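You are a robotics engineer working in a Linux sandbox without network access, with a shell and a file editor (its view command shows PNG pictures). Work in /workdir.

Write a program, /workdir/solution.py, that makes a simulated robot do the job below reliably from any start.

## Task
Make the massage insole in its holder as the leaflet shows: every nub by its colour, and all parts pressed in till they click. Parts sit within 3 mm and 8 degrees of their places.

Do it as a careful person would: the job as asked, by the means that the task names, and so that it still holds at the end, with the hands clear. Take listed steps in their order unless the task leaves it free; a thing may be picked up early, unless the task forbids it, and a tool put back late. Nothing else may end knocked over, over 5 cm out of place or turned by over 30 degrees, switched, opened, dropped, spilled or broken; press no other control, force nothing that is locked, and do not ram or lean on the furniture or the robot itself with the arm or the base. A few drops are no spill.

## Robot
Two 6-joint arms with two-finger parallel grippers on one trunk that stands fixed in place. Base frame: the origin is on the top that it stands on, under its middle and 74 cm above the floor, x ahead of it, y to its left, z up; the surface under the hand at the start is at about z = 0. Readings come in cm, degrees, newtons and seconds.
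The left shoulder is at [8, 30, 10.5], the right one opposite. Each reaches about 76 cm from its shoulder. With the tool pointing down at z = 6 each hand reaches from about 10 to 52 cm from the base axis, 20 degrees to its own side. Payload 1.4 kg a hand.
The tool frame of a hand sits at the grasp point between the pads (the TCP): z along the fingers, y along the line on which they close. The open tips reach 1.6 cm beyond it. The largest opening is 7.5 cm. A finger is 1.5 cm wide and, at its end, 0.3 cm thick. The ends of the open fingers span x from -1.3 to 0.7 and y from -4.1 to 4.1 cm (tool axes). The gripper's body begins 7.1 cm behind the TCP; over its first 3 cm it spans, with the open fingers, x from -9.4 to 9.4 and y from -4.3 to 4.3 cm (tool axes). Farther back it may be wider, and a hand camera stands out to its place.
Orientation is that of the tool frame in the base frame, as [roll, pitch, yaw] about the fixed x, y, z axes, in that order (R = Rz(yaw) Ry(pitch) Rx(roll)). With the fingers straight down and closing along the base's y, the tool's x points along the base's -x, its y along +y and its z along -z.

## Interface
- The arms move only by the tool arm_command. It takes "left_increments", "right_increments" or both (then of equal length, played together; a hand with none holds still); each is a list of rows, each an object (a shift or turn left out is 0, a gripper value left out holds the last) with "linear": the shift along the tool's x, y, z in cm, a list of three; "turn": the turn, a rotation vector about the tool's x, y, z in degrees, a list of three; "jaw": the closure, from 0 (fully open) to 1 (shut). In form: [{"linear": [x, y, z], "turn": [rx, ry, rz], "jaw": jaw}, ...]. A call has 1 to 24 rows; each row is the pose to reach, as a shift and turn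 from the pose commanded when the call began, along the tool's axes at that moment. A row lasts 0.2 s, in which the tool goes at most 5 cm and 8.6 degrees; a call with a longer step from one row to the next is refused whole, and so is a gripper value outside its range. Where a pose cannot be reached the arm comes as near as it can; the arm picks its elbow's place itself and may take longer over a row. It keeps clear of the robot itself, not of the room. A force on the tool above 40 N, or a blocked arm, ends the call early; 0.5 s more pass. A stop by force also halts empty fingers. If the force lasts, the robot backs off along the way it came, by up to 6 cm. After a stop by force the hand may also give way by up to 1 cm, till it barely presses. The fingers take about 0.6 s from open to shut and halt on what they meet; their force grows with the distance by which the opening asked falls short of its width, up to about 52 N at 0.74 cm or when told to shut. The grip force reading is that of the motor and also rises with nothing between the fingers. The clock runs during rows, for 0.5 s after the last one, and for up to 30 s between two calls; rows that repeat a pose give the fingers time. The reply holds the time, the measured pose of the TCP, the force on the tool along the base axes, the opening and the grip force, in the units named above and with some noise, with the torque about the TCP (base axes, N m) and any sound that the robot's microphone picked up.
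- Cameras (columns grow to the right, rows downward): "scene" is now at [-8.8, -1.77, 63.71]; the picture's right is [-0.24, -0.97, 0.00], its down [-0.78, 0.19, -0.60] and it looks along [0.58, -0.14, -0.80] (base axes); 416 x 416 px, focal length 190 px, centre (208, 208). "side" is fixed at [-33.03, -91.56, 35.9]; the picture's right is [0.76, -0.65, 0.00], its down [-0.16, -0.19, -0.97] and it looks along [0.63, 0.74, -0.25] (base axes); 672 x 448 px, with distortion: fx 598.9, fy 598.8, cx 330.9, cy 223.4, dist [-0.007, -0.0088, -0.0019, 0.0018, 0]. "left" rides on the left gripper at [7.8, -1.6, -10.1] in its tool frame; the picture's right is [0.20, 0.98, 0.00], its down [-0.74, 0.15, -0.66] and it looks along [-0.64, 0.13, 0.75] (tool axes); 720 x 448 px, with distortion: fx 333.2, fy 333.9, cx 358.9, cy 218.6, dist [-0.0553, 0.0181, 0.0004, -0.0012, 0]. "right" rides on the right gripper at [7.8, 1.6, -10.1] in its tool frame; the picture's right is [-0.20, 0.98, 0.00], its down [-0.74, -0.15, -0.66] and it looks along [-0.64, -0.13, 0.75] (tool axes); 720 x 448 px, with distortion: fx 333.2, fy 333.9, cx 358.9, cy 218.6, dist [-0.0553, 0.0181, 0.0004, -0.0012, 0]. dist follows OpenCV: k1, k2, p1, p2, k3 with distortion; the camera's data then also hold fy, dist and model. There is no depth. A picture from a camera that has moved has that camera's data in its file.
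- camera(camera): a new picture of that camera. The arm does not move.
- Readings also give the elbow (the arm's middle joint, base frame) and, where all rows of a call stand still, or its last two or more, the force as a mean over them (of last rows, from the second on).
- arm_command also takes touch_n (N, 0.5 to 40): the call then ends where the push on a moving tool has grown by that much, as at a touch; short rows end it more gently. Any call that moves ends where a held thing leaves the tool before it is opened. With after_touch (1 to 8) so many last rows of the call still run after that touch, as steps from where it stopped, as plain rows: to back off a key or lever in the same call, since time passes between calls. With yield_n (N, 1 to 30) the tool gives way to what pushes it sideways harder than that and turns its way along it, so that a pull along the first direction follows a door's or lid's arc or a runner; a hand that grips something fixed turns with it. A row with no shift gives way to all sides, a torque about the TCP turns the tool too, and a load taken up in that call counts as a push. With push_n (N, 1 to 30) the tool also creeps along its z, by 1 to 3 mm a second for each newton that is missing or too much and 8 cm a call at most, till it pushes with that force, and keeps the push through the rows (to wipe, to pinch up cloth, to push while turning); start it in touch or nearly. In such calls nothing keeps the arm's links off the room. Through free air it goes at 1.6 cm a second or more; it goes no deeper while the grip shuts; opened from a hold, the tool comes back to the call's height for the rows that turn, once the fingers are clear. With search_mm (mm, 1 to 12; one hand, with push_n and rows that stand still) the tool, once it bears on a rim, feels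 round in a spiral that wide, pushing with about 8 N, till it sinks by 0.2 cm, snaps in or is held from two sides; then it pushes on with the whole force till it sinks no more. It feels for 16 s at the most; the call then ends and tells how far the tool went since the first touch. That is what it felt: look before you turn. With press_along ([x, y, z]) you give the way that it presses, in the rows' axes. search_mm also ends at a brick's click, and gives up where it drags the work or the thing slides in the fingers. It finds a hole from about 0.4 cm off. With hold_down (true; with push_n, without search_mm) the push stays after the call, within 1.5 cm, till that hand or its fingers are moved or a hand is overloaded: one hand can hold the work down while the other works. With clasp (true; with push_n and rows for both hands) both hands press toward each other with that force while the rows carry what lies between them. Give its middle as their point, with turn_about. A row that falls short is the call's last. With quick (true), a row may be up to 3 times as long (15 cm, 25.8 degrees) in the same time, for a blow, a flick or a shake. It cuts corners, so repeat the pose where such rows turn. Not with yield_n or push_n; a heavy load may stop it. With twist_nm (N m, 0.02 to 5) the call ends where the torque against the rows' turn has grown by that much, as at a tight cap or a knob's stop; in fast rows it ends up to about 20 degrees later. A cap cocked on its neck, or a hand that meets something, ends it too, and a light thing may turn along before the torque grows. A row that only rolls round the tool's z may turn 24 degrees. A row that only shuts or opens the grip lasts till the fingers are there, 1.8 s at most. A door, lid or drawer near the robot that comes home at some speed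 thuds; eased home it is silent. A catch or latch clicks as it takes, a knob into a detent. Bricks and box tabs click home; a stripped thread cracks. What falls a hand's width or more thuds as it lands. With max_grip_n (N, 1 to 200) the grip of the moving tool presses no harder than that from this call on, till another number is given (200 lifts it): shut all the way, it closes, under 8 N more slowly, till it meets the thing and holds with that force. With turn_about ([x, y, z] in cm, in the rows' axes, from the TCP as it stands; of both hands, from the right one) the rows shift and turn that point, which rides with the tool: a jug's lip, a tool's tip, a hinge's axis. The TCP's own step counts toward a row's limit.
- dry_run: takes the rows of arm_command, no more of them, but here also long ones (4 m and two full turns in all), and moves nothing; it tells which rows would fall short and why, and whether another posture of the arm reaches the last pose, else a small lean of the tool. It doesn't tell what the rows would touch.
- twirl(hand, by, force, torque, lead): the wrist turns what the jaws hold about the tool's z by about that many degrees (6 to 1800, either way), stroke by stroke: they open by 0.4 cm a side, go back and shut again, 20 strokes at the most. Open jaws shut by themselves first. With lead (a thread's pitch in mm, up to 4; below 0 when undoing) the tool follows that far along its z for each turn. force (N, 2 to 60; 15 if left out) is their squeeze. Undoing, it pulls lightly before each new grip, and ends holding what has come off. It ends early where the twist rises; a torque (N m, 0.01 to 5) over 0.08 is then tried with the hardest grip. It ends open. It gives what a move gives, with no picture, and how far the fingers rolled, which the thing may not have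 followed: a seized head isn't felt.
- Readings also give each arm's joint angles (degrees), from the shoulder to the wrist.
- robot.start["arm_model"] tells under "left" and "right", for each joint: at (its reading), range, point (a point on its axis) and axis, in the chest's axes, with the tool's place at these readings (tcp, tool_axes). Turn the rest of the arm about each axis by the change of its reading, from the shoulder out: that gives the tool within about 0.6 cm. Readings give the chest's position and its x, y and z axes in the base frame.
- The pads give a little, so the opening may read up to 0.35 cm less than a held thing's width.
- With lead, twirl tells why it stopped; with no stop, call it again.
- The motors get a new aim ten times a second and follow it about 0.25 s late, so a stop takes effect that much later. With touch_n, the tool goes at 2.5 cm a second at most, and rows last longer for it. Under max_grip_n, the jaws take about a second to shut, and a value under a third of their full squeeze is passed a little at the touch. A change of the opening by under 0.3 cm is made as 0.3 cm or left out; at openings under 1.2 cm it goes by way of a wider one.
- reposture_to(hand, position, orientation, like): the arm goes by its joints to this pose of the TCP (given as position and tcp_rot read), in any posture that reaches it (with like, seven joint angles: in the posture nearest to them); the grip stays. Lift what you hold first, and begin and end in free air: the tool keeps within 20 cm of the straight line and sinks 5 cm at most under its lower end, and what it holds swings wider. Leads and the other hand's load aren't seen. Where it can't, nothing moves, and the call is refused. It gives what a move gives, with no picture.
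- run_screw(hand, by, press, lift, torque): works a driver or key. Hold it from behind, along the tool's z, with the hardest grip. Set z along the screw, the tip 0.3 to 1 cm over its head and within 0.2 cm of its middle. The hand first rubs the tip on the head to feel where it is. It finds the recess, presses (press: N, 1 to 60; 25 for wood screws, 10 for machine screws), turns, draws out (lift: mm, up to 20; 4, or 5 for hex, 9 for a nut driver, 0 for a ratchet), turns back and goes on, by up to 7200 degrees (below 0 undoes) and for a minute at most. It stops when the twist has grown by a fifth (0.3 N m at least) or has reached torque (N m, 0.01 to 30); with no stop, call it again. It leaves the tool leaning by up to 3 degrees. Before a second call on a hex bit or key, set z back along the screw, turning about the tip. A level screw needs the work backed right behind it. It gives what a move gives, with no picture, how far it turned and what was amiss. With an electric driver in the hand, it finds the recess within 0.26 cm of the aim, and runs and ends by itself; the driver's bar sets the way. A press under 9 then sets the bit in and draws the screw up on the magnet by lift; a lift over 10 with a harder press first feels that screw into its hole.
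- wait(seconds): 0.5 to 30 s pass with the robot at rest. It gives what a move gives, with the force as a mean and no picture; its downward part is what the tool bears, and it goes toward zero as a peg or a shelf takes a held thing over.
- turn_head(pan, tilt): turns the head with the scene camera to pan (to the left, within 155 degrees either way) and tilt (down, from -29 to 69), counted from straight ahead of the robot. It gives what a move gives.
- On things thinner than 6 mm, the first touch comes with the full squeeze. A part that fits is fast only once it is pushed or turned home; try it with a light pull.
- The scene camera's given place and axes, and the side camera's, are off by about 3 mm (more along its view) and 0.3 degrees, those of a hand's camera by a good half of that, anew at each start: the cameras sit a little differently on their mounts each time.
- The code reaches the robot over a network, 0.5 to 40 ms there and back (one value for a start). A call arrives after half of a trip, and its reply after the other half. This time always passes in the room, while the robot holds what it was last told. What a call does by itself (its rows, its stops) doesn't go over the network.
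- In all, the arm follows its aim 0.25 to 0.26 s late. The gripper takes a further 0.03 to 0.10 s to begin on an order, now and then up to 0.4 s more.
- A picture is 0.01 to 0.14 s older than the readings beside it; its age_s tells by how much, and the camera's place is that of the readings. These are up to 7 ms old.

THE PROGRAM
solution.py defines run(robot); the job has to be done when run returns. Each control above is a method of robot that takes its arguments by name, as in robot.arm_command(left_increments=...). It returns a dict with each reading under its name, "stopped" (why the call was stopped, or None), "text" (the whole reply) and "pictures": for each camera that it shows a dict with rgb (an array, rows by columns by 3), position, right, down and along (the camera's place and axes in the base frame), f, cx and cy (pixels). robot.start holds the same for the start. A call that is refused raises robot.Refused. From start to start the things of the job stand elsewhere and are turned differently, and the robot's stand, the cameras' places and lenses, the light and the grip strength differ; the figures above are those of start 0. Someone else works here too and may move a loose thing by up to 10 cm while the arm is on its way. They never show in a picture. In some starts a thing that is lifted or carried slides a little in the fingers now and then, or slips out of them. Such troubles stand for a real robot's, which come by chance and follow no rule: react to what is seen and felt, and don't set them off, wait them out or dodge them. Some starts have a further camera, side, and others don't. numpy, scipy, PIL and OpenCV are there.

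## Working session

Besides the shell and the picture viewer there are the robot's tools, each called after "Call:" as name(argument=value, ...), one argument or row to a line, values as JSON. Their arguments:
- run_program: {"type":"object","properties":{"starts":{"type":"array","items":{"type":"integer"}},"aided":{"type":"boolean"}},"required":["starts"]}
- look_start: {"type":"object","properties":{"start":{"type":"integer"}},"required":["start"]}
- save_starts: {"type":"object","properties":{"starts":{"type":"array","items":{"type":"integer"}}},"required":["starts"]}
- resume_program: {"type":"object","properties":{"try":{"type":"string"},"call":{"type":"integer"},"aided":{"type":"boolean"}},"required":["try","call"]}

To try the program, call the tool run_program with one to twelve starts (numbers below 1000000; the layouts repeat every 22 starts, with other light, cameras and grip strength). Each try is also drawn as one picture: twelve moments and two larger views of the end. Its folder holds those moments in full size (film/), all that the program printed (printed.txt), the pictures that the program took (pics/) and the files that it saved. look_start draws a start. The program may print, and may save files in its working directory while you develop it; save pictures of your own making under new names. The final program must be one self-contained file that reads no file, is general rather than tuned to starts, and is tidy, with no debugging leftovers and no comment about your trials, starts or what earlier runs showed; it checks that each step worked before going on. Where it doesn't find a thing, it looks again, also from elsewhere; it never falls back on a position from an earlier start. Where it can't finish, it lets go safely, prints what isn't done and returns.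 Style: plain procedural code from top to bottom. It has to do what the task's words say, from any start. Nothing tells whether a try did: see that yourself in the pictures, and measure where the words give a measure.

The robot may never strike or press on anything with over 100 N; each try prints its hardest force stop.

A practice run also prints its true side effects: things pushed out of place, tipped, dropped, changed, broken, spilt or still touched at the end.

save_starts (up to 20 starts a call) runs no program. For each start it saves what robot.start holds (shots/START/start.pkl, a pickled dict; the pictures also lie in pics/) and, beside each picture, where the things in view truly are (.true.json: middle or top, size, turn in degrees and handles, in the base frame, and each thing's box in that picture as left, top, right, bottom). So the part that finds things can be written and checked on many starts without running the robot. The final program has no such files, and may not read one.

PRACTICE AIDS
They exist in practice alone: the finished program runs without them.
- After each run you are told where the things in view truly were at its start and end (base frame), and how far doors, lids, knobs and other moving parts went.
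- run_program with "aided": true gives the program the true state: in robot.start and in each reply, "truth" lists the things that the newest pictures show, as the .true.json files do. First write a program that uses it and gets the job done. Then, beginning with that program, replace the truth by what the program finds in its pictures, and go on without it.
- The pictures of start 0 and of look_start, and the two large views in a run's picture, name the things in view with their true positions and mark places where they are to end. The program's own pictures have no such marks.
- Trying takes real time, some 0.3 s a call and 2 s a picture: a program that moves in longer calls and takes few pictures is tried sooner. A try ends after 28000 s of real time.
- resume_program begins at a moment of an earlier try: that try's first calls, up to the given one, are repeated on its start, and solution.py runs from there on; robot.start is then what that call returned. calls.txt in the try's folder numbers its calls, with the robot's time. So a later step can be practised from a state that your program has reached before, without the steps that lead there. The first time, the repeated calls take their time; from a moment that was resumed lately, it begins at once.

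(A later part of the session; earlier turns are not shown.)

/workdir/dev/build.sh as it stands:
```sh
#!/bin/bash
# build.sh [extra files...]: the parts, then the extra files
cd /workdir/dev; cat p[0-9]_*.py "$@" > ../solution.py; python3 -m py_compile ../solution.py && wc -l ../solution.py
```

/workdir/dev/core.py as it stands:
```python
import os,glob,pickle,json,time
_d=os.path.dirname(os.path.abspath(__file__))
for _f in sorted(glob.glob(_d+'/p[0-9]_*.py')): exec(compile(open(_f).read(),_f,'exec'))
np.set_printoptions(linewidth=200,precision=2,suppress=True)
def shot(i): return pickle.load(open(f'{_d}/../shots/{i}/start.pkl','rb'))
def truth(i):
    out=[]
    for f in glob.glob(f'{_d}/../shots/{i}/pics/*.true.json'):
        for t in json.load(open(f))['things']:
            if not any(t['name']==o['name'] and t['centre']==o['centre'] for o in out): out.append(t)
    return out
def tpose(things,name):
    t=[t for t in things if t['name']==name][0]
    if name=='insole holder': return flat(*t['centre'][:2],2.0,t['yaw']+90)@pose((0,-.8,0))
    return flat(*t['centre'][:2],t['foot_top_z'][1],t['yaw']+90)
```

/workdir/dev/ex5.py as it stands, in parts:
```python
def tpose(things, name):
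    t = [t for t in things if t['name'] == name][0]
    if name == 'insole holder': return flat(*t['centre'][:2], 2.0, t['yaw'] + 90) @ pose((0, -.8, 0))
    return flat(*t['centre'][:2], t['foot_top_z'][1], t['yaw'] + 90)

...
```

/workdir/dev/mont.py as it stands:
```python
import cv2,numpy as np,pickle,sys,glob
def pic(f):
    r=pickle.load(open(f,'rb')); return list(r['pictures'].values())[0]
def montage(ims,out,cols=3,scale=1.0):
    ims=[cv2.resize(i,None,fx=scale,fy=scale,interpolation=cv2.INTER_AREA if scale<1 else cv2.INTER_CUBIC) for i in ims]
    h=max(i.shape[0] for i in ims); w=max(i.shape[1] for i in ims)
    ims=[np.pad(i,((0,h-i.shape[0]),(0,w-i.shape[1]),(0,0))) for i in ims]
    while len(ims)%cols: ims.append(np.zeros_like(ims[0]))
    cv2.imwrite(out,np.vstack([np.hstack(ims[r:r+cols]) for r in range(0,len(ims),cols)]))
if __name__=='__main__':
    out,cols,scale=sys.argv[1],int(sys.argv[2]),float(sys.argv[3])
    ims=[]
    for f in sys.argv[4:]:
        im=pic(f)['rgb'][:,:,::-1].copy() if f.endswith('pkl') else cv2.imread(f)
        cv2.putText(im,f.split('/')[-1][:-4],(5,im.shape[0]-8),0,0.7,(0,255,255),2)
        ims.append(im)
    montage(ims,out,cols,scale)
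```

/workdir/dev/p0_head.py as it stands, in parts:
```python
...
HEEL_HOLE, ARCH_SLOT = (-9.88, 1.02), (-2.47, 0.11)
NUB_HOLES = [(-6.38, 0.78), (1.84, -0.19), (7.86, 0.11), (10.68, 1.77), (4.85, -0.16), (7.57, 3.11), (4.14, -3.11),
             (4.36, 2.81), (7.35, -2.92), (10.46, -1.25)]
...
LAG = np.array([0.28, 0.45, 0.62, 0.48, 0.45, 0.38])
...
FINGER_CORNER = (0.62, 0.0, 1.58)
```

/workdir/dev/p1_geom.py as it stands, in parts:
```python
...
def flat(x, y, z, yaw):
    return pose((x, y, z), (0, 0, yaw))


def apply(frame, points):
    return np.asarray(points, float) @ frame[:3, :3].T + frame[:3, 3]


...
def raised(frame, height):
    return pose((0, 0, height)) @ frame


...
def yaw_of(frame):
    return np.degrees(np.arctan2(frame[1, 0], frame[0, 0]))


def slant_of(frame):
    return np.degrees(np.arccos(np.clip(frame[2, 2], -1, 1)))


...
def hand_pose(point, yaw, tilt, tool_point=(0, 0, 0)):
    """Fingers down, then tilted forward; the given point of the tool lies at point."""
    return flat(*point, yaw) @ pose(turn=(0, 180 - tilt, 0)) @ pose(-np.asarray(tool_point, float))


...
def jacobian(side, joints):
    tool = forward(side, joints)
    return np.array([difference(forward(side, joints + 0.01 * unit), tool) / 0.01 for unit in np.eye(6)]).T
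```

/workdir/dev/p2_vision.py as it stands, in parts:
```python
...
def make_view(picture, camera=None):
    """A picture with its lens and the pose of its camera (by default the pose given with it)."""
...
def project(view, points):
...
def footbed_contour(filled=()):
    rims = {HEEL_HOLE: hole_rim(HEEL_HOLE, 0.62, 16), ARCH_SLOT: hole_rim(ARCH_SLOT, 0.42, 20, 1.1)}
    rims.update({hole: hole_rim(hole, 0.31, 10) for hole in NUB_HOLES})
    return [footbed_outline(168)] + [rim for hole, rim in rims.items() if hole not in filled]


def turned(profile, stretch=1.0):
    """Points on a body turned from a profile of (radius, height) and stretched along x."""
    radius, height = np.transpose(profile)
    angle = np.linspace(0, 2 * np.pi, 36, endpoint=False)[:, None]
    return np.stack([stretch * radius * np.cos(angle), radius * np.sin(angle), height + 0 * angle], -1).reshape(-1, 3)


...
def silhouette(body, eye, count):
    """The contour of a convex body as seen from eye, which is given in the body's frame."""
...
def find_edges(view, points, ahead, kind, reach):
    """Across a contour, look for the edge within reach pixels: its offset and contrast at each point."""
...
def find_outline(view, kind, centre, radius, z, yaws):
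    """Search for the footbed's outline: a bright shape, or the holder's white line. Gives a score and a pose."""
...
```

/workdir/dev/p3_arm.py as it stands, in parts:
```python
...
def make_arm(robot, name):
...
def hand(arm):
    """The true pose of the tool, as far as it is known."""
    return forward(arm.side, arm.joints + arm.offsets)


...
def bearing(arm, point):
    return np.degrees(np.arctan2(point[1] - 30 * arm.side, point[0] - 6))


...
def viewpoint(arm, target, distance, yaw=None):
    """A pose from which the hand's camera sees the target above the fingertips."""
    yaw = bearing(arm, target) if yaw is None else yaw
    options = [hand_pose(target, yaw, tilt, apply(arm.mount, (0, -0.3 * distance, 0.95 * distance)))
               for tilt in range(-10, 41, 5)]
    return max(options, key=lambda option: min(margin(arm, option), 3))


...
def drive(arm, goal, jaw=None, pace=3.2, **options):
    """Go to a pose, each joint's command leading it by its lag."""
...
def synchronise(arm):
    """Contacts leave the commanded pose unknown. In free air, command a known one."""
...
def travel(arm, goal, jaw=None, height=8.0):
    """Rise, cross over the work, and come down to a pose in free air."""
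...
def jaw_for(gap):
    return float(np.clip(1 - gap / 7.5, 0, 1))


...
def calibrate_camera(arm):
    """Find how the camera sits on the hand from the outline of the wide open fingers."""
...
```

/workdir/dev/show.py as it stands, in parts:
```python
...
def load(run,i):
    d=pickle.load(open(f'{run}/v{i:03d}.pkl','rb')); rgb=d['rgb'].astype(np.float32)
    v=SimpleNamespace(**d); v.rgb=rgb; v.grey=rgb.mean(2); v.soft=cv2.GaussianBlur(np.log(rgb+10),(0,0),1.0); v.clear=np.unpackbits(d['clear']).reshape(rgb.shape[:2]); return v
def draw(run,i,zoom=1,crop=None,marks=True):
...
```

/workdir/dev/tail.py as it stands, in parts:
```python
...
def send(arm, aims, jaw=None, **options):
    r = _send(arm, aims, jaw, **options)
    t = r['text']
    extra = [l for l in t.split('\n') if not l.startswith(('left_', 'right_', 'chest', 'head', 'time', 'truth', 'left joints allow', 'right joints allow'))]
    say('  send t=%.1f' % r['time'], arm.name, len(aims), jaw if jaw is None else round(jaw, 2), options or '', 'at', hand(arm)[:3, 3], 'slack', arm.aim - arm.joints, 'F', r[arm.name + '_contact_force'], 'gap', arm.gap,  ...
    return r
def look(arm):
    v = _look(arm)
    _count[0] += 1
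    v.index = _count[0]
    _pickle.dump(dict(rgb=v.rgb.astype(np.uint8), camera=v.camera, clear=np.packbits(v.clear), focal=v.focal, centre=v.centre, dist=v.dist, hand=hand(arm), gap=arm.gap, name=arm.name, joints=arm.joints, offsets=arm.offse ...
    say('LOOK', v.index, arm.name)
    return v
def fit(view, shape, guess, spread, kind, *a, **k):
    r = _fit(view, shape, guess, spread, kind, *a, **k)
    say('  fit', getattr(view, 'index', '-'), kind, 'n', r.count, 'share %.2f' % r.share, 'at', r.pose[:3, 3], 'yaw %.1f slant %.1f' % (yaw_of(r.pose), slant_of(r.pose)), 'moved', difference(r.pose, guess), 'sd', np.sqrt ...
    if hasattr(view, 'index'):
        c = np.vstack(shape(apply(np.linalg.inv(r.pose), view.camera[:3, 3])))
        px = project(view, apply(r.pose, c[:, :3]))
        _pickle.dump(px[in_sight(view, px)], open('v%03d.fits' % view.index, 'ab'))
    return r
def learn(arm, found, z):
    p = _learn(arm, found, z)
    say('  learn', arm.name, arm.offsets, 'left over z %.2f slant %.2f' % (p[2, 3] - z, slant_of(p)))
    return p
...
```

View /workdir/tmp/a.png

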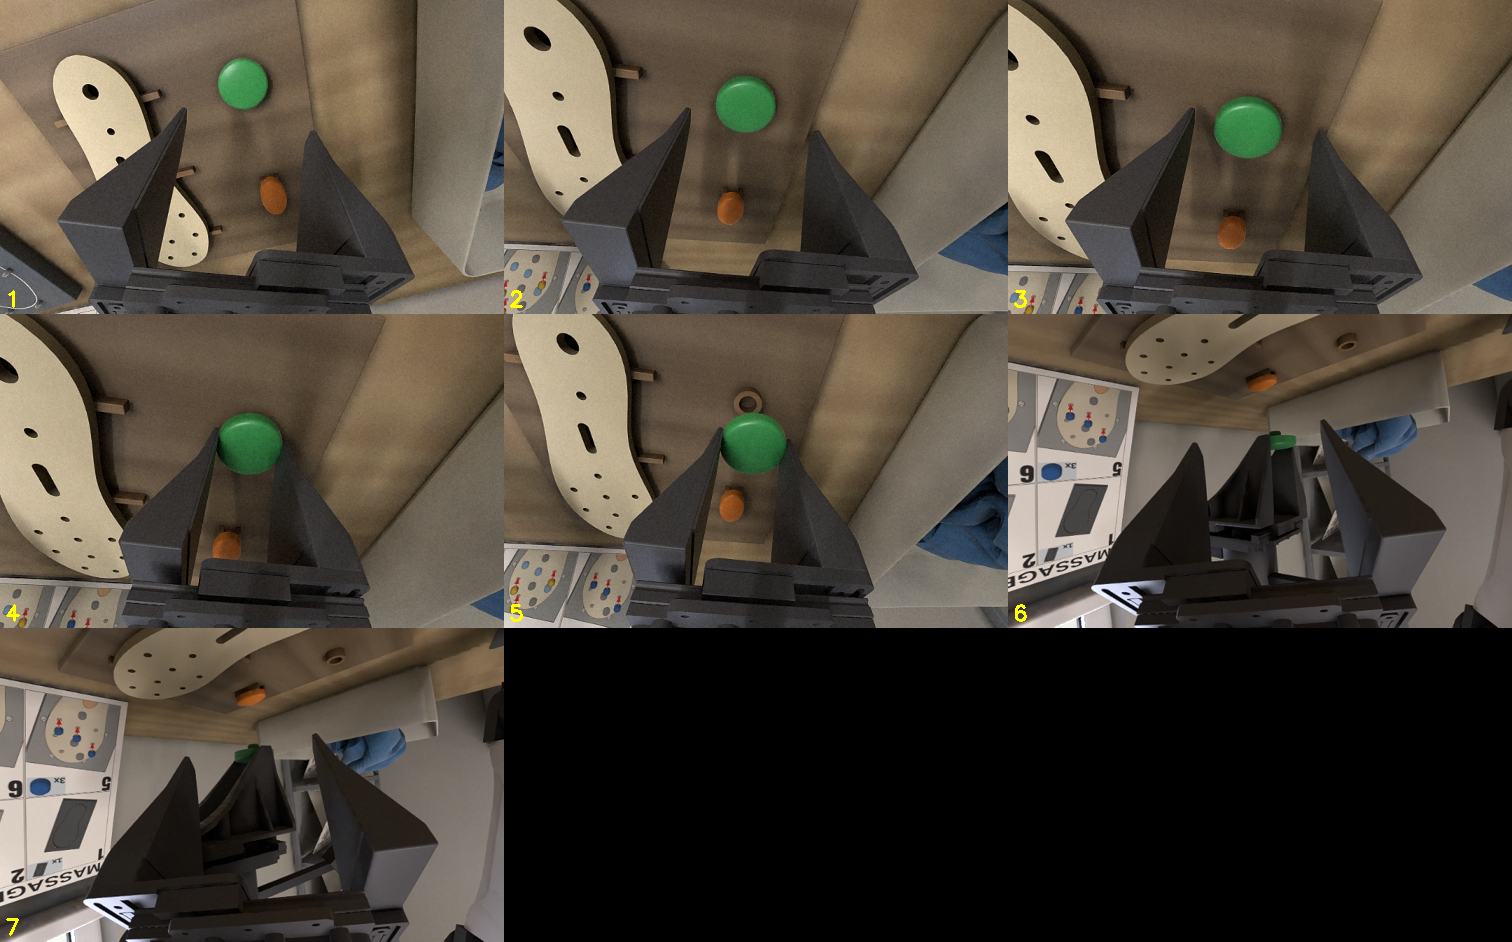

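```bash
cd /workdir/dev; cat > k4.py <<'E'
from core import *
d=pickle.load(open('/workdir/runs/011_start0/press.pkl','rb'))
K=np.array([1.4,1.4,1.4,.175,.175,.175])
for aim,q,F,M,st in d[::3]:
    J=jacobian(1,q)
    Jm=np.vstack([J[:3]/100*180/np.pi, J[3:]])
    w=-np.linalg.lstsq(Jm.T[:,:3]/ (K*LAG)[:,None],(K*(aim-q))/(K*LAG),rcond=None)[0]
    print(w,F)
E
python3 k4.py; cat > ex7.py <<'E'

def run(robot):
    left, right = make_arm(robot, 'left'), make_arm(robot, 'right')
    T = {t['name']: t for t in robot.start['truth']}
    arm = right
    synchronise(arm); calibrate_camera(arm)
    t = T['moulded footbed']; bed = flat(*t['centre'][:2], 2.5, t['yaw'] + 90)
    shape = lambda e: footbed_contour()
    travel(arm, viewpoint(arm, bed[:3, 3], 27), height=11)
    v = look(arm)
    score, guess = find_outline(v, 'bright', bed[:2, 3], 4, 2.5, yaw_of(bed) + np.arange(-8, 9, 2))
    f = fit(v, shape, guess, [1, 1, 1, 3, 3, 3], 'bright', (22, 14, 10, 6, 4, 2, 2))
    bed = learn(arm, f, 2.5)
    p = apply(bed, (1.84, -0.19, 0))
    g = hand_pose(p, bearing(arm, p), 12, FINGER_CORNER)
    travel(arm, raised(g, 4), jaw_for(1.2))
    drive(arm, raised(g, 2.5), pace=0.6)
    data = []
    def note(j):
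        nonlocal bed
        f = fit(look(arm), shape, bed, [.5, .5, .5, 1, 1, 1], 'bright', (16, 8, 5, 3, 2, 2), 1)
        bed = f.pose
        data.append((j, arm.aim, arm.joints, hand(arm), np.linalg.inv(f.pose) @ hand(arm), f.share))
    note(-1)
    for j in (3, 4, 1, 0):
        for s in [1] * 6 + [-1] * 10 + [1] * 7:
            send(arm, [arm.aim + np.eye(6)[j] * s * (0.25 if j else 0.15)])
            note(j)
    _pickle.dump(data, open('steps.pkl', 'wb'))
E
./build.sh tail.py ex7.py
```

```text
[ 0.31 -0.05  9.71] [-1.9, -1.1, 8.3]
[-0.05 -0.07 14.05] [-0.6, 0.6, 13.0]
[-0.07 -1.11 14.91] [-0.8, 0.6, 12.1]
[ 0.42  1.33 12.93] [-2.1, -0.6, 12.4]
[ 0.64 -0.07 12.8 ] [0.1, 1.7, 11.6]
[-0.96 -0.42  8.32] [2.0, 0.2, 9.2]
[-0.55 -0.39  8.68] [-0.5, 0.7, 8.6]
[-0.83 -0.52  5.91] [2.9, 0.7, 8.2]
[-1.5  -0.11 12.4 ] [1.9, 1.1, 13.0]
[-0.86  0.28 12.95] [-2.0, 0.3, 11.9]
[-4.27  0.18 11.64] [-1.8, -0.7, 13.2]
[-2.43 -0.68 10.93] [-4.4, 0.4, 9.9]
[-2.84 -0.81  9.72] [-4.5, 0.4, 8.2]
[-2.36  0.06  9.49] [-5.1, 0.4, 7.4]
657 ../solution.py
```

Call:
run_program(
  starts=[0],
  aided=true,
)

```text
start 0: the program ran to its end; ended at 99 s after 192 calls; force stops 0; side effects: none; picture: runs/012_start0/film.png
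truly, at the start (base frame, cm): insole holder middle [31.5, -19.1, 1.5], turned -87.0 degrees; moulded footbed middle [30.6, 7.5, 2.1], turned -93.0 degrees; heel cushion middle [24.3, 20.7, 1.9], turned -93.0 degrees; arch support middle [36.3, 20.0, 2.1], turned -93.0 degrees; black massage nub middle [26.2, -33.5, 2.1], turned -89.0 degrees; yellow massage nub middle [38.2, -33.4, 2.1], turned -89.0 degrees; blue massage nub middle [20.2, -33.6, 2.1], turned -89.0 degrees; black massage nub middle [32.3, -39.4, 2.1], turned -89.0 degrees; yellow massage nub middle [26.3, -39.5, 2.1], turned -89.0 degrees; yellow massage nub middle [20.3, -39.6, 2.1], turned -89.0 degrees; blue massage nub middle [32.3, -45.4, 2.1], turned -89.0 degrees; blue massage nub middle [26.3, -45.5, 2.1], turned -89.0 degrees; black massage nub middle [20.3, -45.6, 2.1], turned -89.0 degrees; black massage nub middle [32.2, -33.4, 2.1], turned -89.0 degrees; footbed board middle [30.9, 13.3, 0.9], turned -93.0 degrees; work t-shirt middle [30.2, 48.2, 4.8], its own corners (two of the hem, then the upper outer ends) [[31.1, 38.8, 0.8], [28.3, 49.2, 0.6], [43.1, 40.1, 1.6], [24.3, 41.3, 0.5]], the middle of its top edge [33.5, 59.2, 0.8], 12% lying open
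truly, at the end (base frame, cm): insole holder middle [31.5, -19.1, 1.5], turned -87.0 degrees; moulded footbed middle [30.6, 7.5, 2.1], turned -93.0 degrees; heel cushion middle [24.3, 20.7, 1.9], turned -93.0 degrees; arch support middle [36.3, 20.0, 2.1], turned -93.0 degrees; black massage nub middle [26.2, -33.5, 2.1], turned -89.0 degrees; yellow massage nub middle [38.2, -33.4, 2.1], turned -89.0 degrees; blue massage nub middle [20.2, -33.6, 2.1], turned -89.0 degrees; black massage nub middle [32.3, -39.4, 2.1], turned -89.0 degrees; yellow massage nub middle [26.3, -39.5, 2.1], turned -89.0 degrees; yellow massage nub middle [20.3, -39.6, 2.1], turned -89.0 degrees; blue massage nub middle [32.3, -45.4, 2.1], turned -89.0 degrees; blue massage nub middle [26.3, -45.5, 2.1], turned -89.0 degrees; black massage nub middle [20.3, -45.6, 2.1], turned -89.0 degrees; black massage nub middle [32.2, -33.4, 2.1], turned -89.0 degrees; footbed board middle [30.9, 13.3, 0.9], turned -93.0 degrees; work t-shirt middle [30.2, 48.2, 4.8], its own corners (two of the hem, then the upper outer ends) [[31.1, 38.8, 0.8], [28.3, 49.2, 0.6], [43.1, 40.1, 1.6], [24.3, 41.3, 0.5]], the middle of its top edge [33.5, 59.2, 0.8], 12% lying open
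```

```bash
cd /workdir/dev; cat > s1.py <<'E'
from core import *
d=pickle.load(open('/workdir/runs/012_start0/steps.pkl','rb'))
j,a0,q0,h0,l0,_=d[0]
yaw=yaw_of(h0)+180
R=flat(0,0,0,-yaw)[:3,:3]
bed0=h0@np.linalg.inv(l0)
tip=(0,0,2.2)
last=-1
for j,a,q,h,l,sh in d[1:]:
    rd=R@(apply(h,tip)-apply(h0,tip)); vis=R@(apply(bed0@l,tip)-apply(h0,tip))
    if j!=last: print('joint',j); last=j
    print('%5.2f'%(a-a0)[j],'dq',(q-q0),'slack %.2f'%(a-q)[j],'read',rd,'vis-read',vis-rd)
E
python3 s1.py
```

```text
joint 3
 0.25 dq [ 0.05 -0.03  0.54  0.09  0.41  0.05] slack 0.08 read [-0.28 -0.09 -0.23] vis-read [ 0.   -0.05  0.01]
 0.50 dq [-0.05  0.    0.45  0.45  0.19 -0.05] slack -0.03 read [-0.41 -0.11 -0.21] vis-read [ 0.01 -0.03 -0.01]
 0.75 dq [-0.04  0.01  0.38  0.5   0.29 -0.04] slack 0.16 read [-0.4  -0.13 -0.19] vis-read [ 0.01 -0.01 -0.02]
 1.00 dq [-0.01  0.    0.36  0.73  0.3  -0.01] slack 0.19 read [-0.5  -0.11 -0.18] vis-read [ 0.02 -0.03 -0.04]
 1.25 dq [-0.02 -0.02  0.43  0.69  0.3  -0.02] slack 0.48 read [-0.51 -0.12 -0.19] vis-read [ 0.02 -0.03 -0.03]
 1.50 dq [-0.06 -0.11  0.55  0.86  0.29 -0.06] slack 0.56 read [-0.63 -0.14 -0.18] vis-read [ 0.04 -0.   -0.04]
 1.25 dq [-0.04 -0.07  0.56  1.01  0.3  -0.04] slack 0.16 read [-0.71 -0.13 -0.21] vis-read [ 0.03 -0.01 -0.01]
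 1.00 dq [ 0.    0.1  -0.15  1.24  0.28 -0.1 ] slack -0.33 read [-0.52 -0.1  -0.03] vis-read [ 0.01 -0.06 -0.03]
 0.75 dq [-0.03  0.18 -0.23  1.15  0.3  -0.03] slack -0.48 read [-0.45 -0.13 -0.05] vis-read [-0.   -0.04 -0.01]
 0.50 dq [-0.03  0.19 -0.23  0.84  0.4  -0.03] slack -0.42 read [-0.31 -0.16 -0.05] vis-read [-0.02 -0.04 -0.01]
 0.25 dq [-0.02  0.32 -0.4   0.97  0.4  -0.02] slack -0.80 read [-0.31 -0.15 -0.08] vis-read [-0.01 -0.06  0.02]
 0.00 dq [-0.05  0.1   0.4  -0.31  0.39 -0.05] slack 0.23 read [-0.05 -0.17 -0.26] vis-read [ 0.   -0.05 -0.04]
-0.25 dq [-0.05  0.1   0.48 -0.38  0.39 -0.05] slack 0.05 read [-0.05 -0.17 -0.29] vis-read [ 0.   -0.05 -0.01]
-0.50 dq [-0.03  0.18  0.27 -0.26  0.39 -0.03] slack -0.32 read [-0.02 -0.16 -0.26] vis-read [ 0.01 -0.08 -0.01]
-0.75 dq [-0.09  0.16  0.44 -1.    0.4   0.01] slack 0.17 read [ 0.25 -0.2  -0.31] vis-read [-0.   -0.05 -0.04]
-1.00 dq [-0.05  0.17  0.44 -1.02  0.38 -0.05] slack -0.06 read [ 0.25 -0.17 -0.32] vis-read [-0.01 -0.08 -0.03]
-0.75 dq [ 0.08  0.17  0.36 -0.93  0.39 -0.02] slack 0.10 read [ 0.25 -0.07 -0.28] vis-read [-0.   -0.19 -0.07]
-0.50 dq [-0.04  0.19  0.46 -0.65  0.39 -0.04] slack 0.07 read [ 0.08 -0.17 -0.34] vis-read [-0.01 -0.08 -0.01]
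-0.25 dq [-0.03  0.2   0.39 -0.59  0.39 -0.03] slack 0.26 read [ 0.08 -0.15 -0.32] vis-read [-0.01 -0.1  -0.03]
 0.00 dq [-0.04  0.12  0.58 -0.4   0.39 -0.04] slack 0.32 read [-0.09 -0.16 -0.35] vis-read [-0.   -0.08 -0.01]
 0.25 dq [-0.05  0.14  0.5  -0.34  0.39 -0.05] slack 0.51 read [-0.08 -0.17 -0.33] vis-read [-0.01 -0.08 -0.03]
 0.50 dq [-0.09  0.16  0.45 -0.01  0.38 -0.09] slack 0.43 read [-0.21 -0.2  -0.33] vis-read [ 0.01 -0.04 -0.04]
 0.75 dq [-0.07  0.18  0.46  0.25  0.39 -0.07] slack 0.41 read [-0.34 -0.19 -0.35] vis-read [-0.01 -0.05 -0.02]
joint 4
 0.25 dq [-0.1   0.19  0.44  0.27  0.4  -0.  ] slack 0.32 read [-0.34 -0.21 -0.35] vis-read [-0.01 -0.03 -0.02]
 0.50 dq [-0.1   0.15  0.53  0.31  0.58 -0.1 ] slack 0.39 read [-0.4  -0.28 -0.36] vis-read [ 0.01 -0.01 -0.  ]
 0.75 dq [-0.1   0.15  0.51  0.34  0.58 -0.1 ] slack 0.64 read [-0.4  -0.28 -0.35] vis-read [ 0.01 -0.02 -0.01]
 1.00 dq [-0.12  0.14  0.38  0.57  0.78 -0.12] slack 0.69 read [-0.45 -0.36 -0.29] vis-read [-0.01  0.02 -0.04]
 1.25 dq [-0.09  0.26  0.22  0.71  1.38 -0.09] slack 0.34 read [-0.46 -0.53 -0.3 ] vis-read [-0.02 -0.01 -0.02]
 1.50 dq [-0.12  0.27  0.18  0.74  1.38 -0.12] slack 0.59 read [-0.45 -0.55 -0.29] vis-read [-0.02  0.   -0.03]
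 1.25 dq [-0.07  0.22  0.28  0.69  1.39 -0.07] slack 0.33 read [-0.47 -0.52 -0.3 ] vis-read [-0.01 -0.04 -0.02]
 1.00 dq [-0.17  0.15  0.34  0.6   1.17 -0.17] slack 0.31 read [-0.45 -0.53 -0.27] vis-read [-0.03 -0.02 -0.04]
 0.75 dq [-0.11  0.27  0.18  0.74  1.28 -0.11] slack -0.06 read [-0.46 -0.51 -0.29] vis-read [-0.02 -0.04 -0.02]
 0.50 dq [-0.03  0.24  0.15  0.8   1.3  -0.03] slack -0.33 read [-0.46 -0.45 -0.26] vis-read [-0.01 -0.11 -0.05]
 0.25 dq [-0.12  0.26  0.13  0.89  0.93 -0.31] slack -0.21 read [-0.5  -0.42 -0.27] vis-read [-0.01 -0.08 -0.04]
 0.00 dq [-0.05  0.25  0.15  0.88  1.05 -0.25] slack -0.58 read [-0.51 -0.4  -0.27] vis-read [-0.01 -0.09 -0.03]
-0.25 dq [-0.08  0.21  0.23  0.55  0.76 -0.18] slack -0.54 read [-0.38 -0.33 -0.27] vis-read [-0.01 -0.12 -0.03]
-0.50 dq [-0.09  0.18  0.3   0.51  0.76 -0.18] slack -0.79 read [-0.39 -0.33 -0.28] vis-read [-0.01 -0.11 -0.02]
-0.75 dq [-0.09  0.27  0.1   1.03  0.14 -0.28] slack -0.42 read [-0.55 -0.14 -0.27] vis-read [-0.01 -0.1  -0.04]
-1.00 dq [-0.1   0.19  0.21  0.89 -0.06 -0.3 ] slack -0.47 read [-0.53 -0.08 -0.26] vis-read [-0.01 -0.1  -0.05]
-0.75 dq [-0.18  0.18  0.26  0.86 -0.06 -0.28] slack -0.22 read [-0.53 -0.15 -0.27] vis-read [-0.01 -0.04 -0.04]
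-0.50 dq [-0.13  0.25  0.11  1.03  0.03 -0.33] slack -0.06 read [-0.56 -0.14 -0.26] vis-read [-0.01 -0.05 -0.04]
-0.25 dq [-0.16  0.17  0.22  0.9   0.05 -0.26] slack 0.18 read [-0.54 -0.17 -0.25] vis-read [-0.01 -0.03 -0.02]
 0.00 dq [-0.11  0.23  0.13  0.94  0.24 -0.3 ] slack 0.24 read [-0.52 -0.18 -0.25] vis-read [-0.   -0.05 -0.02]
 0.25 dq [-0.12  0.22  0.11  0.95  0.23 -0.32] slack 0.49 read [-0.52 -0.2  -0.24] vis-read [-0.   -0.04 -0.03]
 0.50 dq [-0.14  0.21  0.15  0.92  0.23 -0.33] slack 0.74 read [-0.52 -0.21 -0.25] vis-read [ 0.   -0.03 -0.02]
 0.75 dq [-0.13  0.24  0.24  0.6   0.73 -0.33] slack 0.49 read [-0.42 -0.37 -0.3 ] vis-read [-0.   -0.02 -0.01]
joint 1
 0.25 dq [-0.08  0.18  0.39  0.62  0.84 -0.27] slack 0.30 read [-0.48 -0.36 -0.32] vis-read [-0.   -0.08  0.  ]
 0.50 dq [-0.06  0.23  0.64  0.32  0.85 -0.25] slack 0.49 read [-0.46 -0.34 -0.47] vis-read [-0.01 -0.1  -0.03]
 0.75 dq [-0.13  0.23  0.72  0.43  0.83 -0.32] slack 0.74 read [-0.55 -0.4  -0.51] vis-read [-0.   -0.04 -0.  ]
 1.00 dq [-0.1   0.86 -0.01  1.04  0.84 -0.29] slack 0.36 read [-0.57 -0.37 -0.67] vis-read [ 0.   -0.06 -0.02]
 1.25 dq [-0.09  0.88 -0.03  1.03  0.85 -0.28] slack 0.59 read [-0.57 -0.37 -0.68] vis-read [-0.   -0.07 -0.01]
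 1.50 dq [-0.05  1.11  0.17  0.71  0.85 -0.25] slack 0.61 read [-0.53 -0.34 -0.94] vis-read [-0.   -0.1   0.02]
 1.25 dq [ 0.    1.23  0.01  0.84  1.05 -0.29] slack 0.25 read [-0.54 -0.36 -0.96] vis-read [-0.01 -0.14 -0.  ]
 1.00 dq [-0.06  1.14  0.14  0.81  1.06 -0.25] slack 0.08 read [-0.57 -0.41 -0.95] vis-read [-0.02 -0.09 -0.01]
 0.75 dq [-0.07  1.16  0.07  0.76  1.05 -0.27] slack -0.18 read [-0.52 -0.42 -0.93] vis-read [-0.02 -0.08 -0.03]
 0.50 dq [-0.16  1.    0.43  0.25  0.95 -0.26] slack -0.28 read [-0.43 -0.46 -0.97] vis-read [-0.04 -0.05 -0.05]
 0.25 dq [ 0.01  1.13  0.46  0.4   1.05 -0.28] slack -0.66 read [-0.52 -0.35 -1.08] vis-read [-0.   -0.16 -0.04]
 0.00 dq [-0.14  1.12  0.24  0.83  1.06 -0.24] slack -0.90 read [-0.62 -0.48 -0.97] vis-read [-0.03 -0.03 -0.08]
-0.25 dq [-0.15  1.06  0.1   0.72  0.93 -0.34] slack -1.09 read [-0.5  -0.45 -0.87] vis-read [-0.02 -0.06 -0.07]
-0.50 dq [-0.19  1.07  0.09  0.73  0.95 -0.29] slack -1.34 read [-0.5  -0.48 -0.87] vis-read [-0.02 -0.03 -0.06]
-0.75 dq [ 0.05  0.56  0.23  0.59  1.15 -0.25] slack -1.09 read [-0.44 -0.36 -0.54] vis-read [-0.06 -0.17 -0.16]
-1.00 dq [-0.01  0.49  0.06  0.73  1.04 -0.3 ] slack -1.27 read [-0.42 -0.37 -0.41] vis-read [-0.06 -0.16 -0.05]
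-0.75 dq [-0.09  0.35  0.24  0.6   1.04 -0.28] slack -0.88 read [-0.42 -0.43 -0.38] vis-read [-0.04 -0.1  -0.07]
-0.50 dq [-0.07  0.49  0.04  0.76  1.04 -0.27] slack -0.77 read [-0.42 -0.42 -0.4 ] vis-read [-0.03 -0.12 -0.04]
-0.25 dq [-0.06  0.32  0.34  0.43  1.04 -0.26] slack -0.34 read [-0.39 -0.41 -0.4 ] vis-read [-0.01 -0.13 -0.07]
 0.00 dq [-0.17  0.42  0.25  0.62  1.05 -0.26] slack -0.20 read [-0.45 -0.49 -0.44] vis-read [-0.01 -0.04 -0.03]
 0.25 dq [-0.03  0.47  0.13  0.99  1.03 -0.33] slack 0.00 read [-0.57 -0.39 -0.43] vis-read [-0.02 -0.14  0.  ]
 0.50 dq [-0.2   0.28  0.37  0.73  1.04 -0.29] slack 0.44 read [-0.54 -0.52 -0.39] vis-read [-0.01 -0.01 -0.02]
 0.75 dq [-0.11  0.46  0.18  0.75  1.04 -0.31] slack 0.51 read [-0.48 -0.45 -0.44] vis-read [-0.02 -0.09  0.02]
joint 0
 0.15 dq [-0.05  0.49  0.1   0.8   1.05 -0.24] slack 0.00 read [-0.47 -0.4  -0.43] vis-read [-0.03 -0.14  0.01]
 0.30 dq [ 0.04  0.42  0.2   0.77  1.05 -0.26] slack 0.07 read [-0.49 -0.33 -0.42] vis-read [-0.   -0.21 -0.  ]
 0.45 dq [ 0.1   0.42  0.2   0.77  1.04 -0.29] slack 0.15 read [-0.49 -0.28 -0.42] vis-read [-0.   -0.26 -0.01]
 0.60 dq [ 0.16  0.47  0.12  0.8   1.03 -0.33] slack 0.24 read [-0.47 -0.23 -0.42] vis-read [-0.02 -0.29 -0.01]
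 0.75 dq [ 0.2   0.48  0.12  0.79  1.04 -0.3 ] slack 0.36 read [-0.47 -0.21 -0.43] vis-read [-0.02 -0.29 -0.  ]
 0.90 dq [ 0.36  0.46  0.17  0.75  1.05 -0.24] slack 0.35 read [-0.48 -0.08 -0.44] vis-read [-0.01 -0.29  0.  ]
 0.75 dq [ 0.34  0.45  0.21  0.72  1.05 -0.26] slack 0.22 read [-0.48 -0.09 -0.45] vis-read [-0.   -0.27  0.  ]
 0.60 dq [ 0.31  0.42  0.3   0.67  1.04 -0.28] slack 0.09 read [-0.49 -0.11 -0.46] vis-read [ 0.01 -0.25  0.01]
 0.45 dq [ 0.13  0.48  0.12  0.79  1.05 -0.26] slack 0.12 read [-0.47 -0.26 -0.43] vis-read [-0.01 -0.1  -0.02]
 0.30 dq [ 0.08  0.45  0.24  0.7   1.03 -0.31] slack 0.02 read [-0.48 -0.3  -0.46] vis-read [-0.   -0.06  0.01]
 0.15 dq [ 0.06  0.44  0.25  0.69  1.03 -0.33] slack -0.11 read [-0.48 -0.31 -0.46] vis-read [ 0.   -0.05  0.  ]
 0.00 dq [ 0.05  0.46  0.22  0.7   1.03 -0.34] slack -0.25 read [-0.48 -0.32 -0.46] vis-read [-0.   -0.05  0.  ]
-0.15 dq [-0.02  0.41  0.26  0.71  1.03 -0.32] slack -0.32 read [-0.49 -0.38 -0.44] vis-read [ 0.01 -0.   -0.02]
-0.30 dq [-0.16  0.42  0.31  0.65  1.05 -0.25] slack -0.34 read [-0.49 -0.49 -0.47] vis-read [-0.   -0.02  0.01]
-0.45 dq [-0.34  0.36  0.41  0.61  1.03 -0.33] slack -0.31 read [-0.51 -0.63 -0.47] vis-read [ 0.01 -0.    0.  ]
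-0.60 dq [-0.51  0.36  0.48  0.54  1.04 -0.3 ] slack -0.29 read [-0.51 -0.77 -0.5 ] vis-read [ 0.   -0.    0.03]
-0.45 dq [-0.5   0.39  0.44  0.56  1.04 -0.29] slack -0.14 read [-0.5  -0.76 -0.5 ] vis-read [-0.01 -0.01  0.03]
-0.30 dq [-0.44  0.52  0.21  0.76  1.03 -0.33] slack -0.06 read [-0.51 -0.71 -0.5 ] vis-read [-0.01 -0.07  0.02]
-0.15 dq [-0.36  0.4   0.39  0.59  1.05 -0.25] slack 0.02 read [-0.5  -0.65 -0.49] vis-read [-0.01 -0.13  0.01]
 0.00 dq [-0.23  0.36  0.44  0.59  1.03 -0.32] slack 0.04 read [-0.51 -0.55 -0.48] vis-read [ 0.   -0.23 -0.  ]
 0.15 dq [-0.17  0.37  0.43  0.59  1.05 -0.27] slack 0.13 read [-0.51 -0.5  -0.48] vis-read [-0.   -0.28 -0.  ]
 0.30 dq [-0.09  0.45  0.27  0.67  1.04 -0.28] slack 0.19 read [-0.48 -0.43 -0.47] vis-read [-0.02 -0.31 -0.02]
 0.45 dq [-0.06  0.48  0.21  0.7   1.05 -0.26] slack 0.32 read [-0.47 -0.41 -0.47] vis-read [-0.03 -0.31 -0.02]
```

```bash
cd /workdir/dev; python3 - <<'E'
from show import *
run='/workdir/runs/011_start0'
a=[draw(run,6,5,(330,60,450,210),False),draw(run,7,5,(300,60,420,210),False),draw(run,3,3,(245,110,445,360),False)]
montage(a,'/workdir/tmp/a.png',3)
E
```

```text
(no output)
```

View /workdir/tmp/a.png

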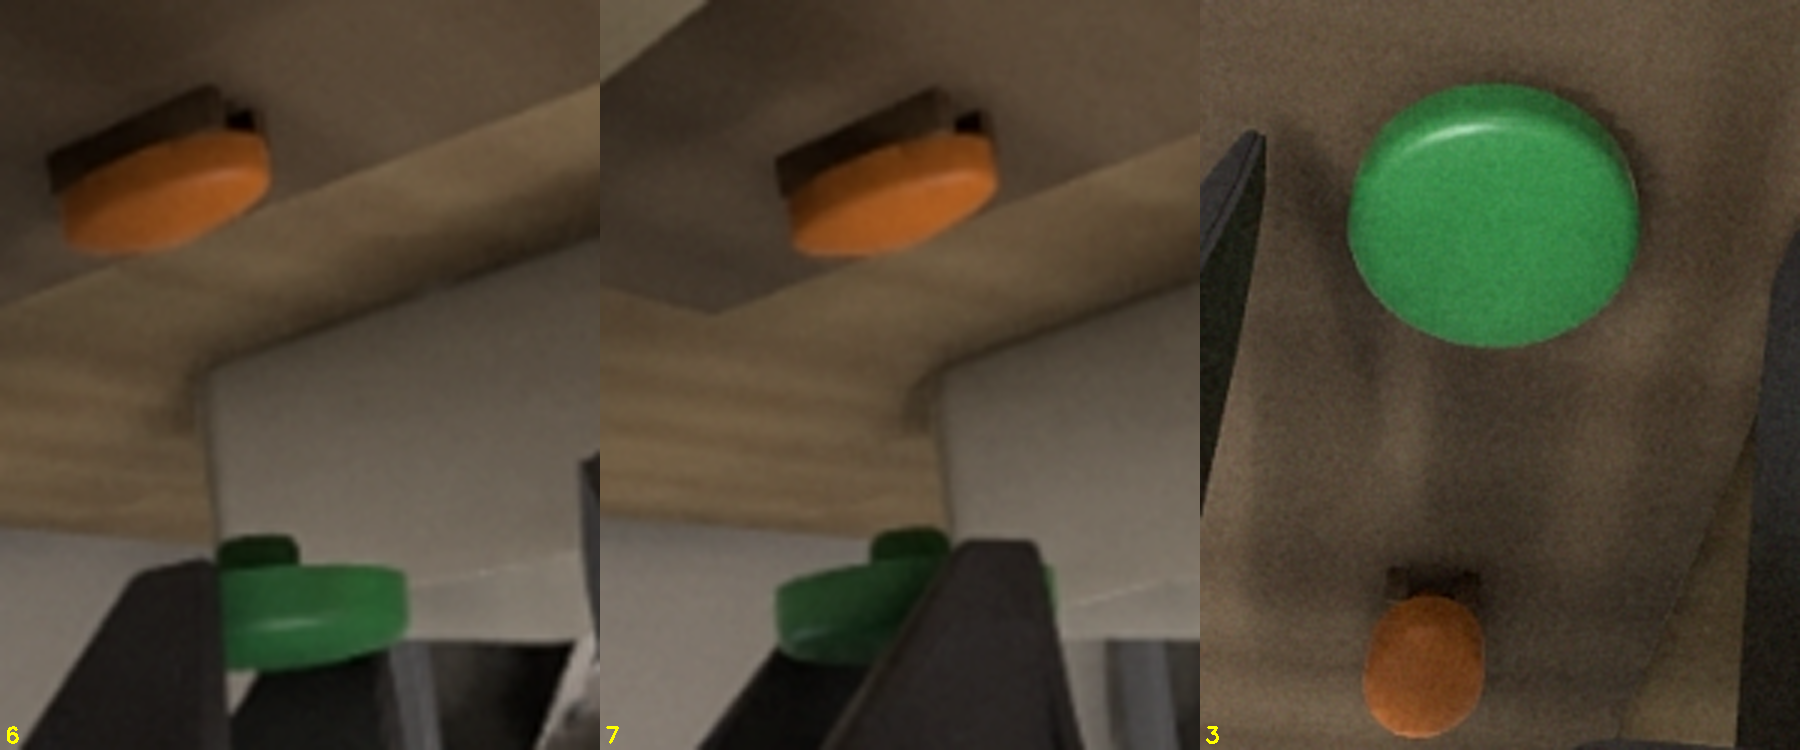

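```bash
cd /workdir/dev; cat > h1.py <<'E'
from show import *
from scipy.optimize import least_squares
run='/workdir/runs/011_start0'
views=[load(run,i) for i in (1,2,3,5)]
T=truth(0)
bed0=tpose(T,'moulded footbed')
for v in views:
    sc,g=find_outline(v,'bright',bed0[:2,3],4,2.5,yaw_of(bed0)+np.arange(-8,9,2))
    f=fit(v,lambda e:footbed_contour(),g,[1,1,1,3,3,3],'bright',(22,14,10,6,4,2,2))
    print(sc,f.count,f.share,slant_of(f.pose))
    v.camera=bed0@np.linalg.inv(f.pose)@v.camera
def body(R,H,c,cz,st):
    return turned([(R,0)]+[(R-c+c*np.cos(a),H-cz+cz*np.sin(a)) for a in np.linspace(0,np.pi/2,7)],st)
for name,p0,vs in (('heel cushion',[2,.95,.35,.35,1],views[:3]),('arch support',[1.3,1.2,.4,.4,1.8],views)):
    t=[t for t in T if t['name']==name][0]
    x=np.r_[t['centre'][:2],t['yaw']+90,p0]
    def pts(x,v):
        fr=flat(x[0],x[1],1.8,x[2]); c=silhouette(body(*x[3:]),apply(np.linalg.inv(fr),v.camera[:3,3]),60)
        return apply(fr,c[:,:3]),apply(fr,c[:,:3]+.05*c[:,3:])
    for reach in (12,8,5,3,2,2):
        obs=[]
        for v in vs:
            px,ac,off,con=find_edges(v,*pts(x,v),'any',reach); obs.append(px[con>.04]+ac[con>.04]*off[con>.04,None])
        def res(x):
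            r=[]
            for v,o in zip(vs,obs):
                fr=flat(x[0],x[1],1.8,x[2]); h=cv2.convexHull(np.float32(project(v,apply(fr,body(*x[3:]))) *10))
                r+=[cv2.pointPolygonTest(h,tuple((p*10).tolist()),True)/10 for p in o]
            return np.r_[r,(x[3:]-p0)/[.1,.05,.3,.3,.1 if p0[4]>1 else .001],(x[2]-t['yaw']-90)/5]
        x=least_squares(res,x,loss='soft_l1',f_scale=.4,diff_step=2e-3).x
    print(name,x,np.std(res(x)), 'rel',apply(np.linalg.inv(bed0),(x[0],x[1],0)))
E
python3 h1.py
```

```text
0.5759736469813755 116 1.0 1.9280836695436516
0.5488658632550921 132 1.0 2.276165658375258
0.42727800777980257 109 1.0 2.2677775474033073
0.7014704431806292 228 1.0 2.2593515103608737
heel cushion [24.21 20.69 -3.13  2.01  0.93  0.5   0.45  1.  ] 0.4630647841733094 rel [-7.07 12.84 -2.5 ]
arch support [36.25 20.05 -2.68  1.3   1.02  0.82  0.43  1.85] 0.43789277637970747 rel [ 4.99 12.83 -2.5 ]
```

```bash
cd /workdir/dev; python3 show.py 010_start3 4 3 300,110,420,250 10n 12n 13n 15n 21n 22n 24n 33n
```

```text
(no output)
```

View /workdir/tmp/a.png

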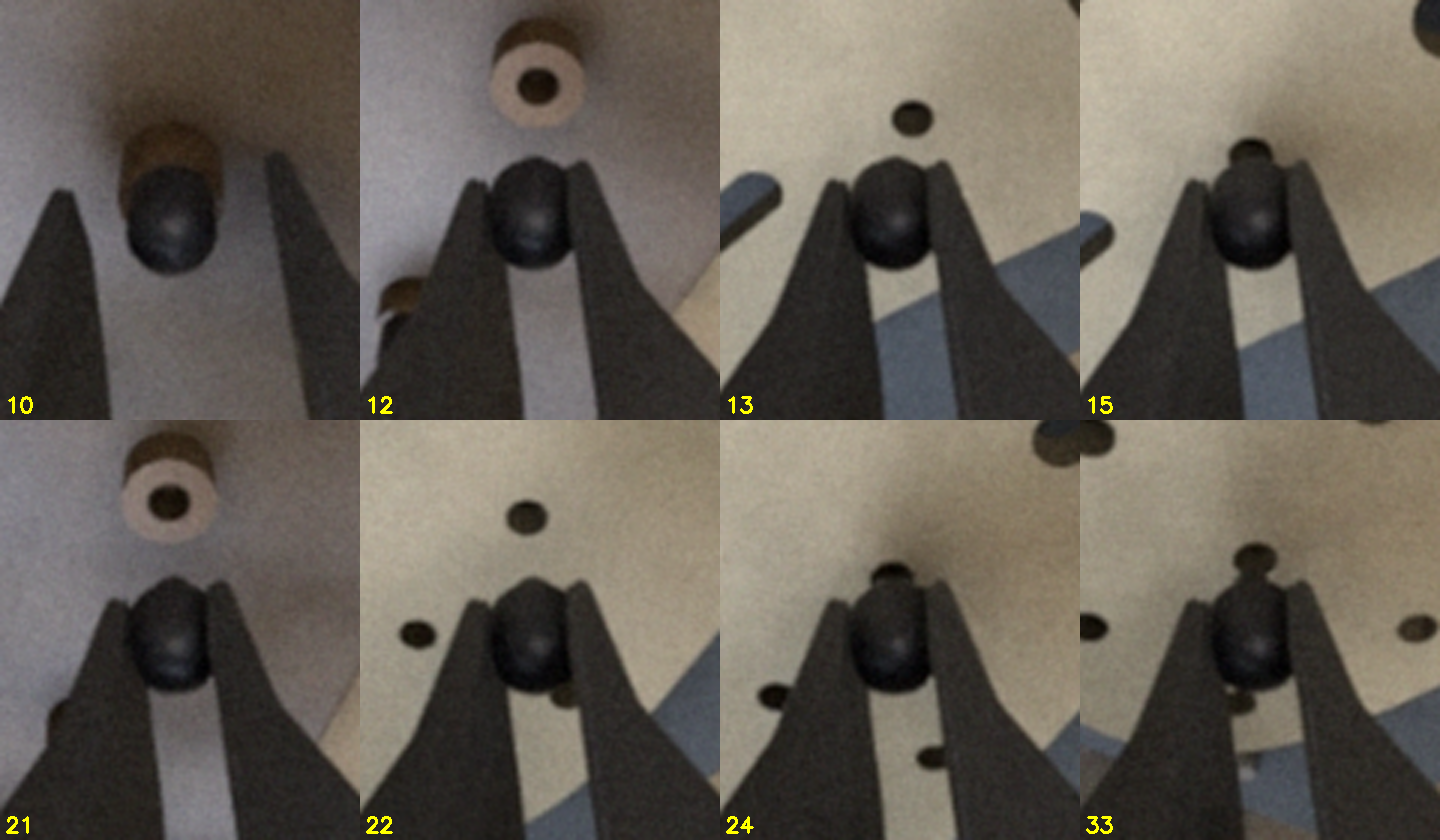

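```bash
cd /workdir/dev; cat > c1.py <<'E'
from core import *
out={}
for i in range(26):
    s=shot(i); T=truth(i)
    for cam in ('left','right','scene'):
        v=make_view(s['pictures'][cam])
        f=glob.glob(f'/workdir/shots/{i}/pics/*{cam}.true.json')[0]
        for t in json.load(open(f))['things']:
            n=t['name'].split()[0]
            if n not in('black','blue','yellow','heel','arch','moulded') or cam=='scene': continue
            b=t['box']; 
            if b[2]-b[0]<10 or b[1]<2 or b[0]<2 or b[2]>717: continue
            cx,cy=(b[0]+b[2])//2,(b[1]+b[3])//2
            c=np.median(v.rgb[cy-2:cy+3,cx-2:cx+3].reshape(-1,3),0)
            l=np.log(c+10); out.setdefault(n,[]).append(np.r_[l[0]-l[2],l[1]-l[2],c.max()/np.median(v.grey[:330])])
for n,a in out.items():
    a=np.array(a); print(n,len(a),'p5',np.percentile(a,5,0),'p25',np.percentile(a,25,0),'med',np.median(a,0),'p75',np.percentile(a,75,0),'p95',np.percentile(a,95,0))
for i in range(22):
    T=truth(i); h=raised(tpose(T,'insole holder'),.8)
    r=max(np.hypot(*(apply(h,(*p,0))[:2]-(6,-30))) for p in NUB_HOLES)
    l=np.hypot(*(apply(h,(*ARCH_SLOT,0))[:2]-(6,30)))
    print(i,'%.0f/%.0f'%(r,l),end='  ')
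E
python3 c1.py
```

```text
Traceback (most recent call last):
  File "/workdir/dev/c1.py", line 11, in <module>
    b=t['box'];
      ~^^^^^^^
KeyError: 'box'
```

```bash
cd /workdir/dev; python3 -c "
import json;d=json.load(open('/workdir/shots/1/pics/000_right.true.json'));print({k:(v if k!='things' else v[:1]) for k,v in d.items()})"
```

```text
{'time_s': 0.0, 'things': [{'name': 'insole holder', 'centre': [32.0, 7.7, 1.5], 'size': [13.0, 28.4, 2.9], 'yaw': -94.0, 'tilt': 0, 'foot_top_z': [0.0, 2.9]}]}
```

```bash
cd /workdir/dev; cat > c1.py <<'E'
from core import *
out={}
for i in range(26):
    s=shot(i); T=truth(i)
    for cam in ('left','right'):
        v=make_view(s['pictures'][cam])
        f=glob.glob(f'/workdir/shots/{i}/pics/*{cam}.true.json')[0]
        for t in json.load(open(f))['things']:
            n=t['name'].split()[0]
            b=[val for k,val in t.items() if 'box' in k or 'px' in k]
            if n not in('black','blue','yellow','heel','arch') or not b: continue
            b=[int(x) for x in b[0]]
            if b[2]-b[0]<10 or b[1]<2 or b[0]<2 or b[2]>717: continue
            cx,cy=(b[0]+b[2])//2,(b[1]+b[3])//2
            c=np.median(v.rgb[cy-2:cy+3,cx-2:cx+3].reshape(-1,3),0)
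            l=np.log(c+10); out.setdefault(n,[]).append(np.r_[l[0]-l[2],l[1]-l[2],c.max()/np.median(v.grey[:330])])
for n,a in out.items():
    a=np.array(a); print(n,len(a),'p5',np.percentile(a,5,0),'p25',np.percentile(a,25,0),'med',np.median(a,0),'p75',np.percentile(a,75,0),'p95',np.percentile(a,95,0))
for i in range(22):
    T=truth(i); h=raised(tpose(T,'insole holder'),.8)
    r=max(np.hypot(*(apply(h,(*p,0))[:2]-(6,-30))) for p in NUB_HOLES)
    l=np.hypot(*(apply(h,(*ARCH_SLOT,0))[:2]-(6,30)))
    print(i,'%.0f/%.0f'%(r,l),end='  ')
print(json.load(open('/workdir/shots/3/pics/000_right.true.json'))['things'][:3])
E
python3 c1.py
```

```text
yellow 32 p5 [1.12 0.97 1.11] p25 [1.25 1.05 1.33] med [1.32 1.12 1.72] p75 [1.38 1.14 1.88] p95 [1.47 1.22 2.21]
black 31 p5 [-0.11 -0.1   0.29] p25 [-0.03 -0.04  0.34] med [0.03 0.   0.43] p75 [0.1  0.03 0.6 ] p95 [0.16 0.06 0.68]
blue 21 p5 [-1.09 -0.49  0.95] p25 [-1.07 -0.48  1.1 ] med [-0.98 -0.44  1.19] p75 [-0.92 -0.42  1.3 ] p95 [-0.88 -0.39  2.21]
arch 15 p5 [1.17 0.68 1.53] p25 [1.26 0.72 1.59] med [1.31 0.76 1.65] p75 [1.36 0.8  1.83] p95 [1.4  0.84 2.09]
0 38/55  1 53/33  2 54/38  3 51/33  4 54/33  5 57/31  6 39/55  7 40/55  8 54/33  9 53/33  10 37/54  11 54/32  12 50/32  13 51/32  14 39/55  15 38/54  16 54/37  17 38/56  18 52/32  19 37/56  20 37/54  21 38/54  [{'name': 'insole holder', 'centre': [30.6, 5.7, 1.5], 'size': [13.0, 28.4, 2.9], 'yaw': -91.0, 'tilt': 0, 'foot_top_z': [0.0, 2.9]}, {'name': 'moulded footbed', 'centre': [31.9, 25.9, 2.1], 'size': [9.2, 25.3, 0.8], 'yaw': -92.0, 'tilt': 0, 'foot_top_z': [1.7, 2.5]}, {'name': 'heel cushion', 'centre': [25.3, 38.9, 1.9], 'size': [4.0, 4.0, 1.6], 'yaw': -92.0, 'tilt': 0, 'foot_top_z': [1.1, 2.8]}]
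```

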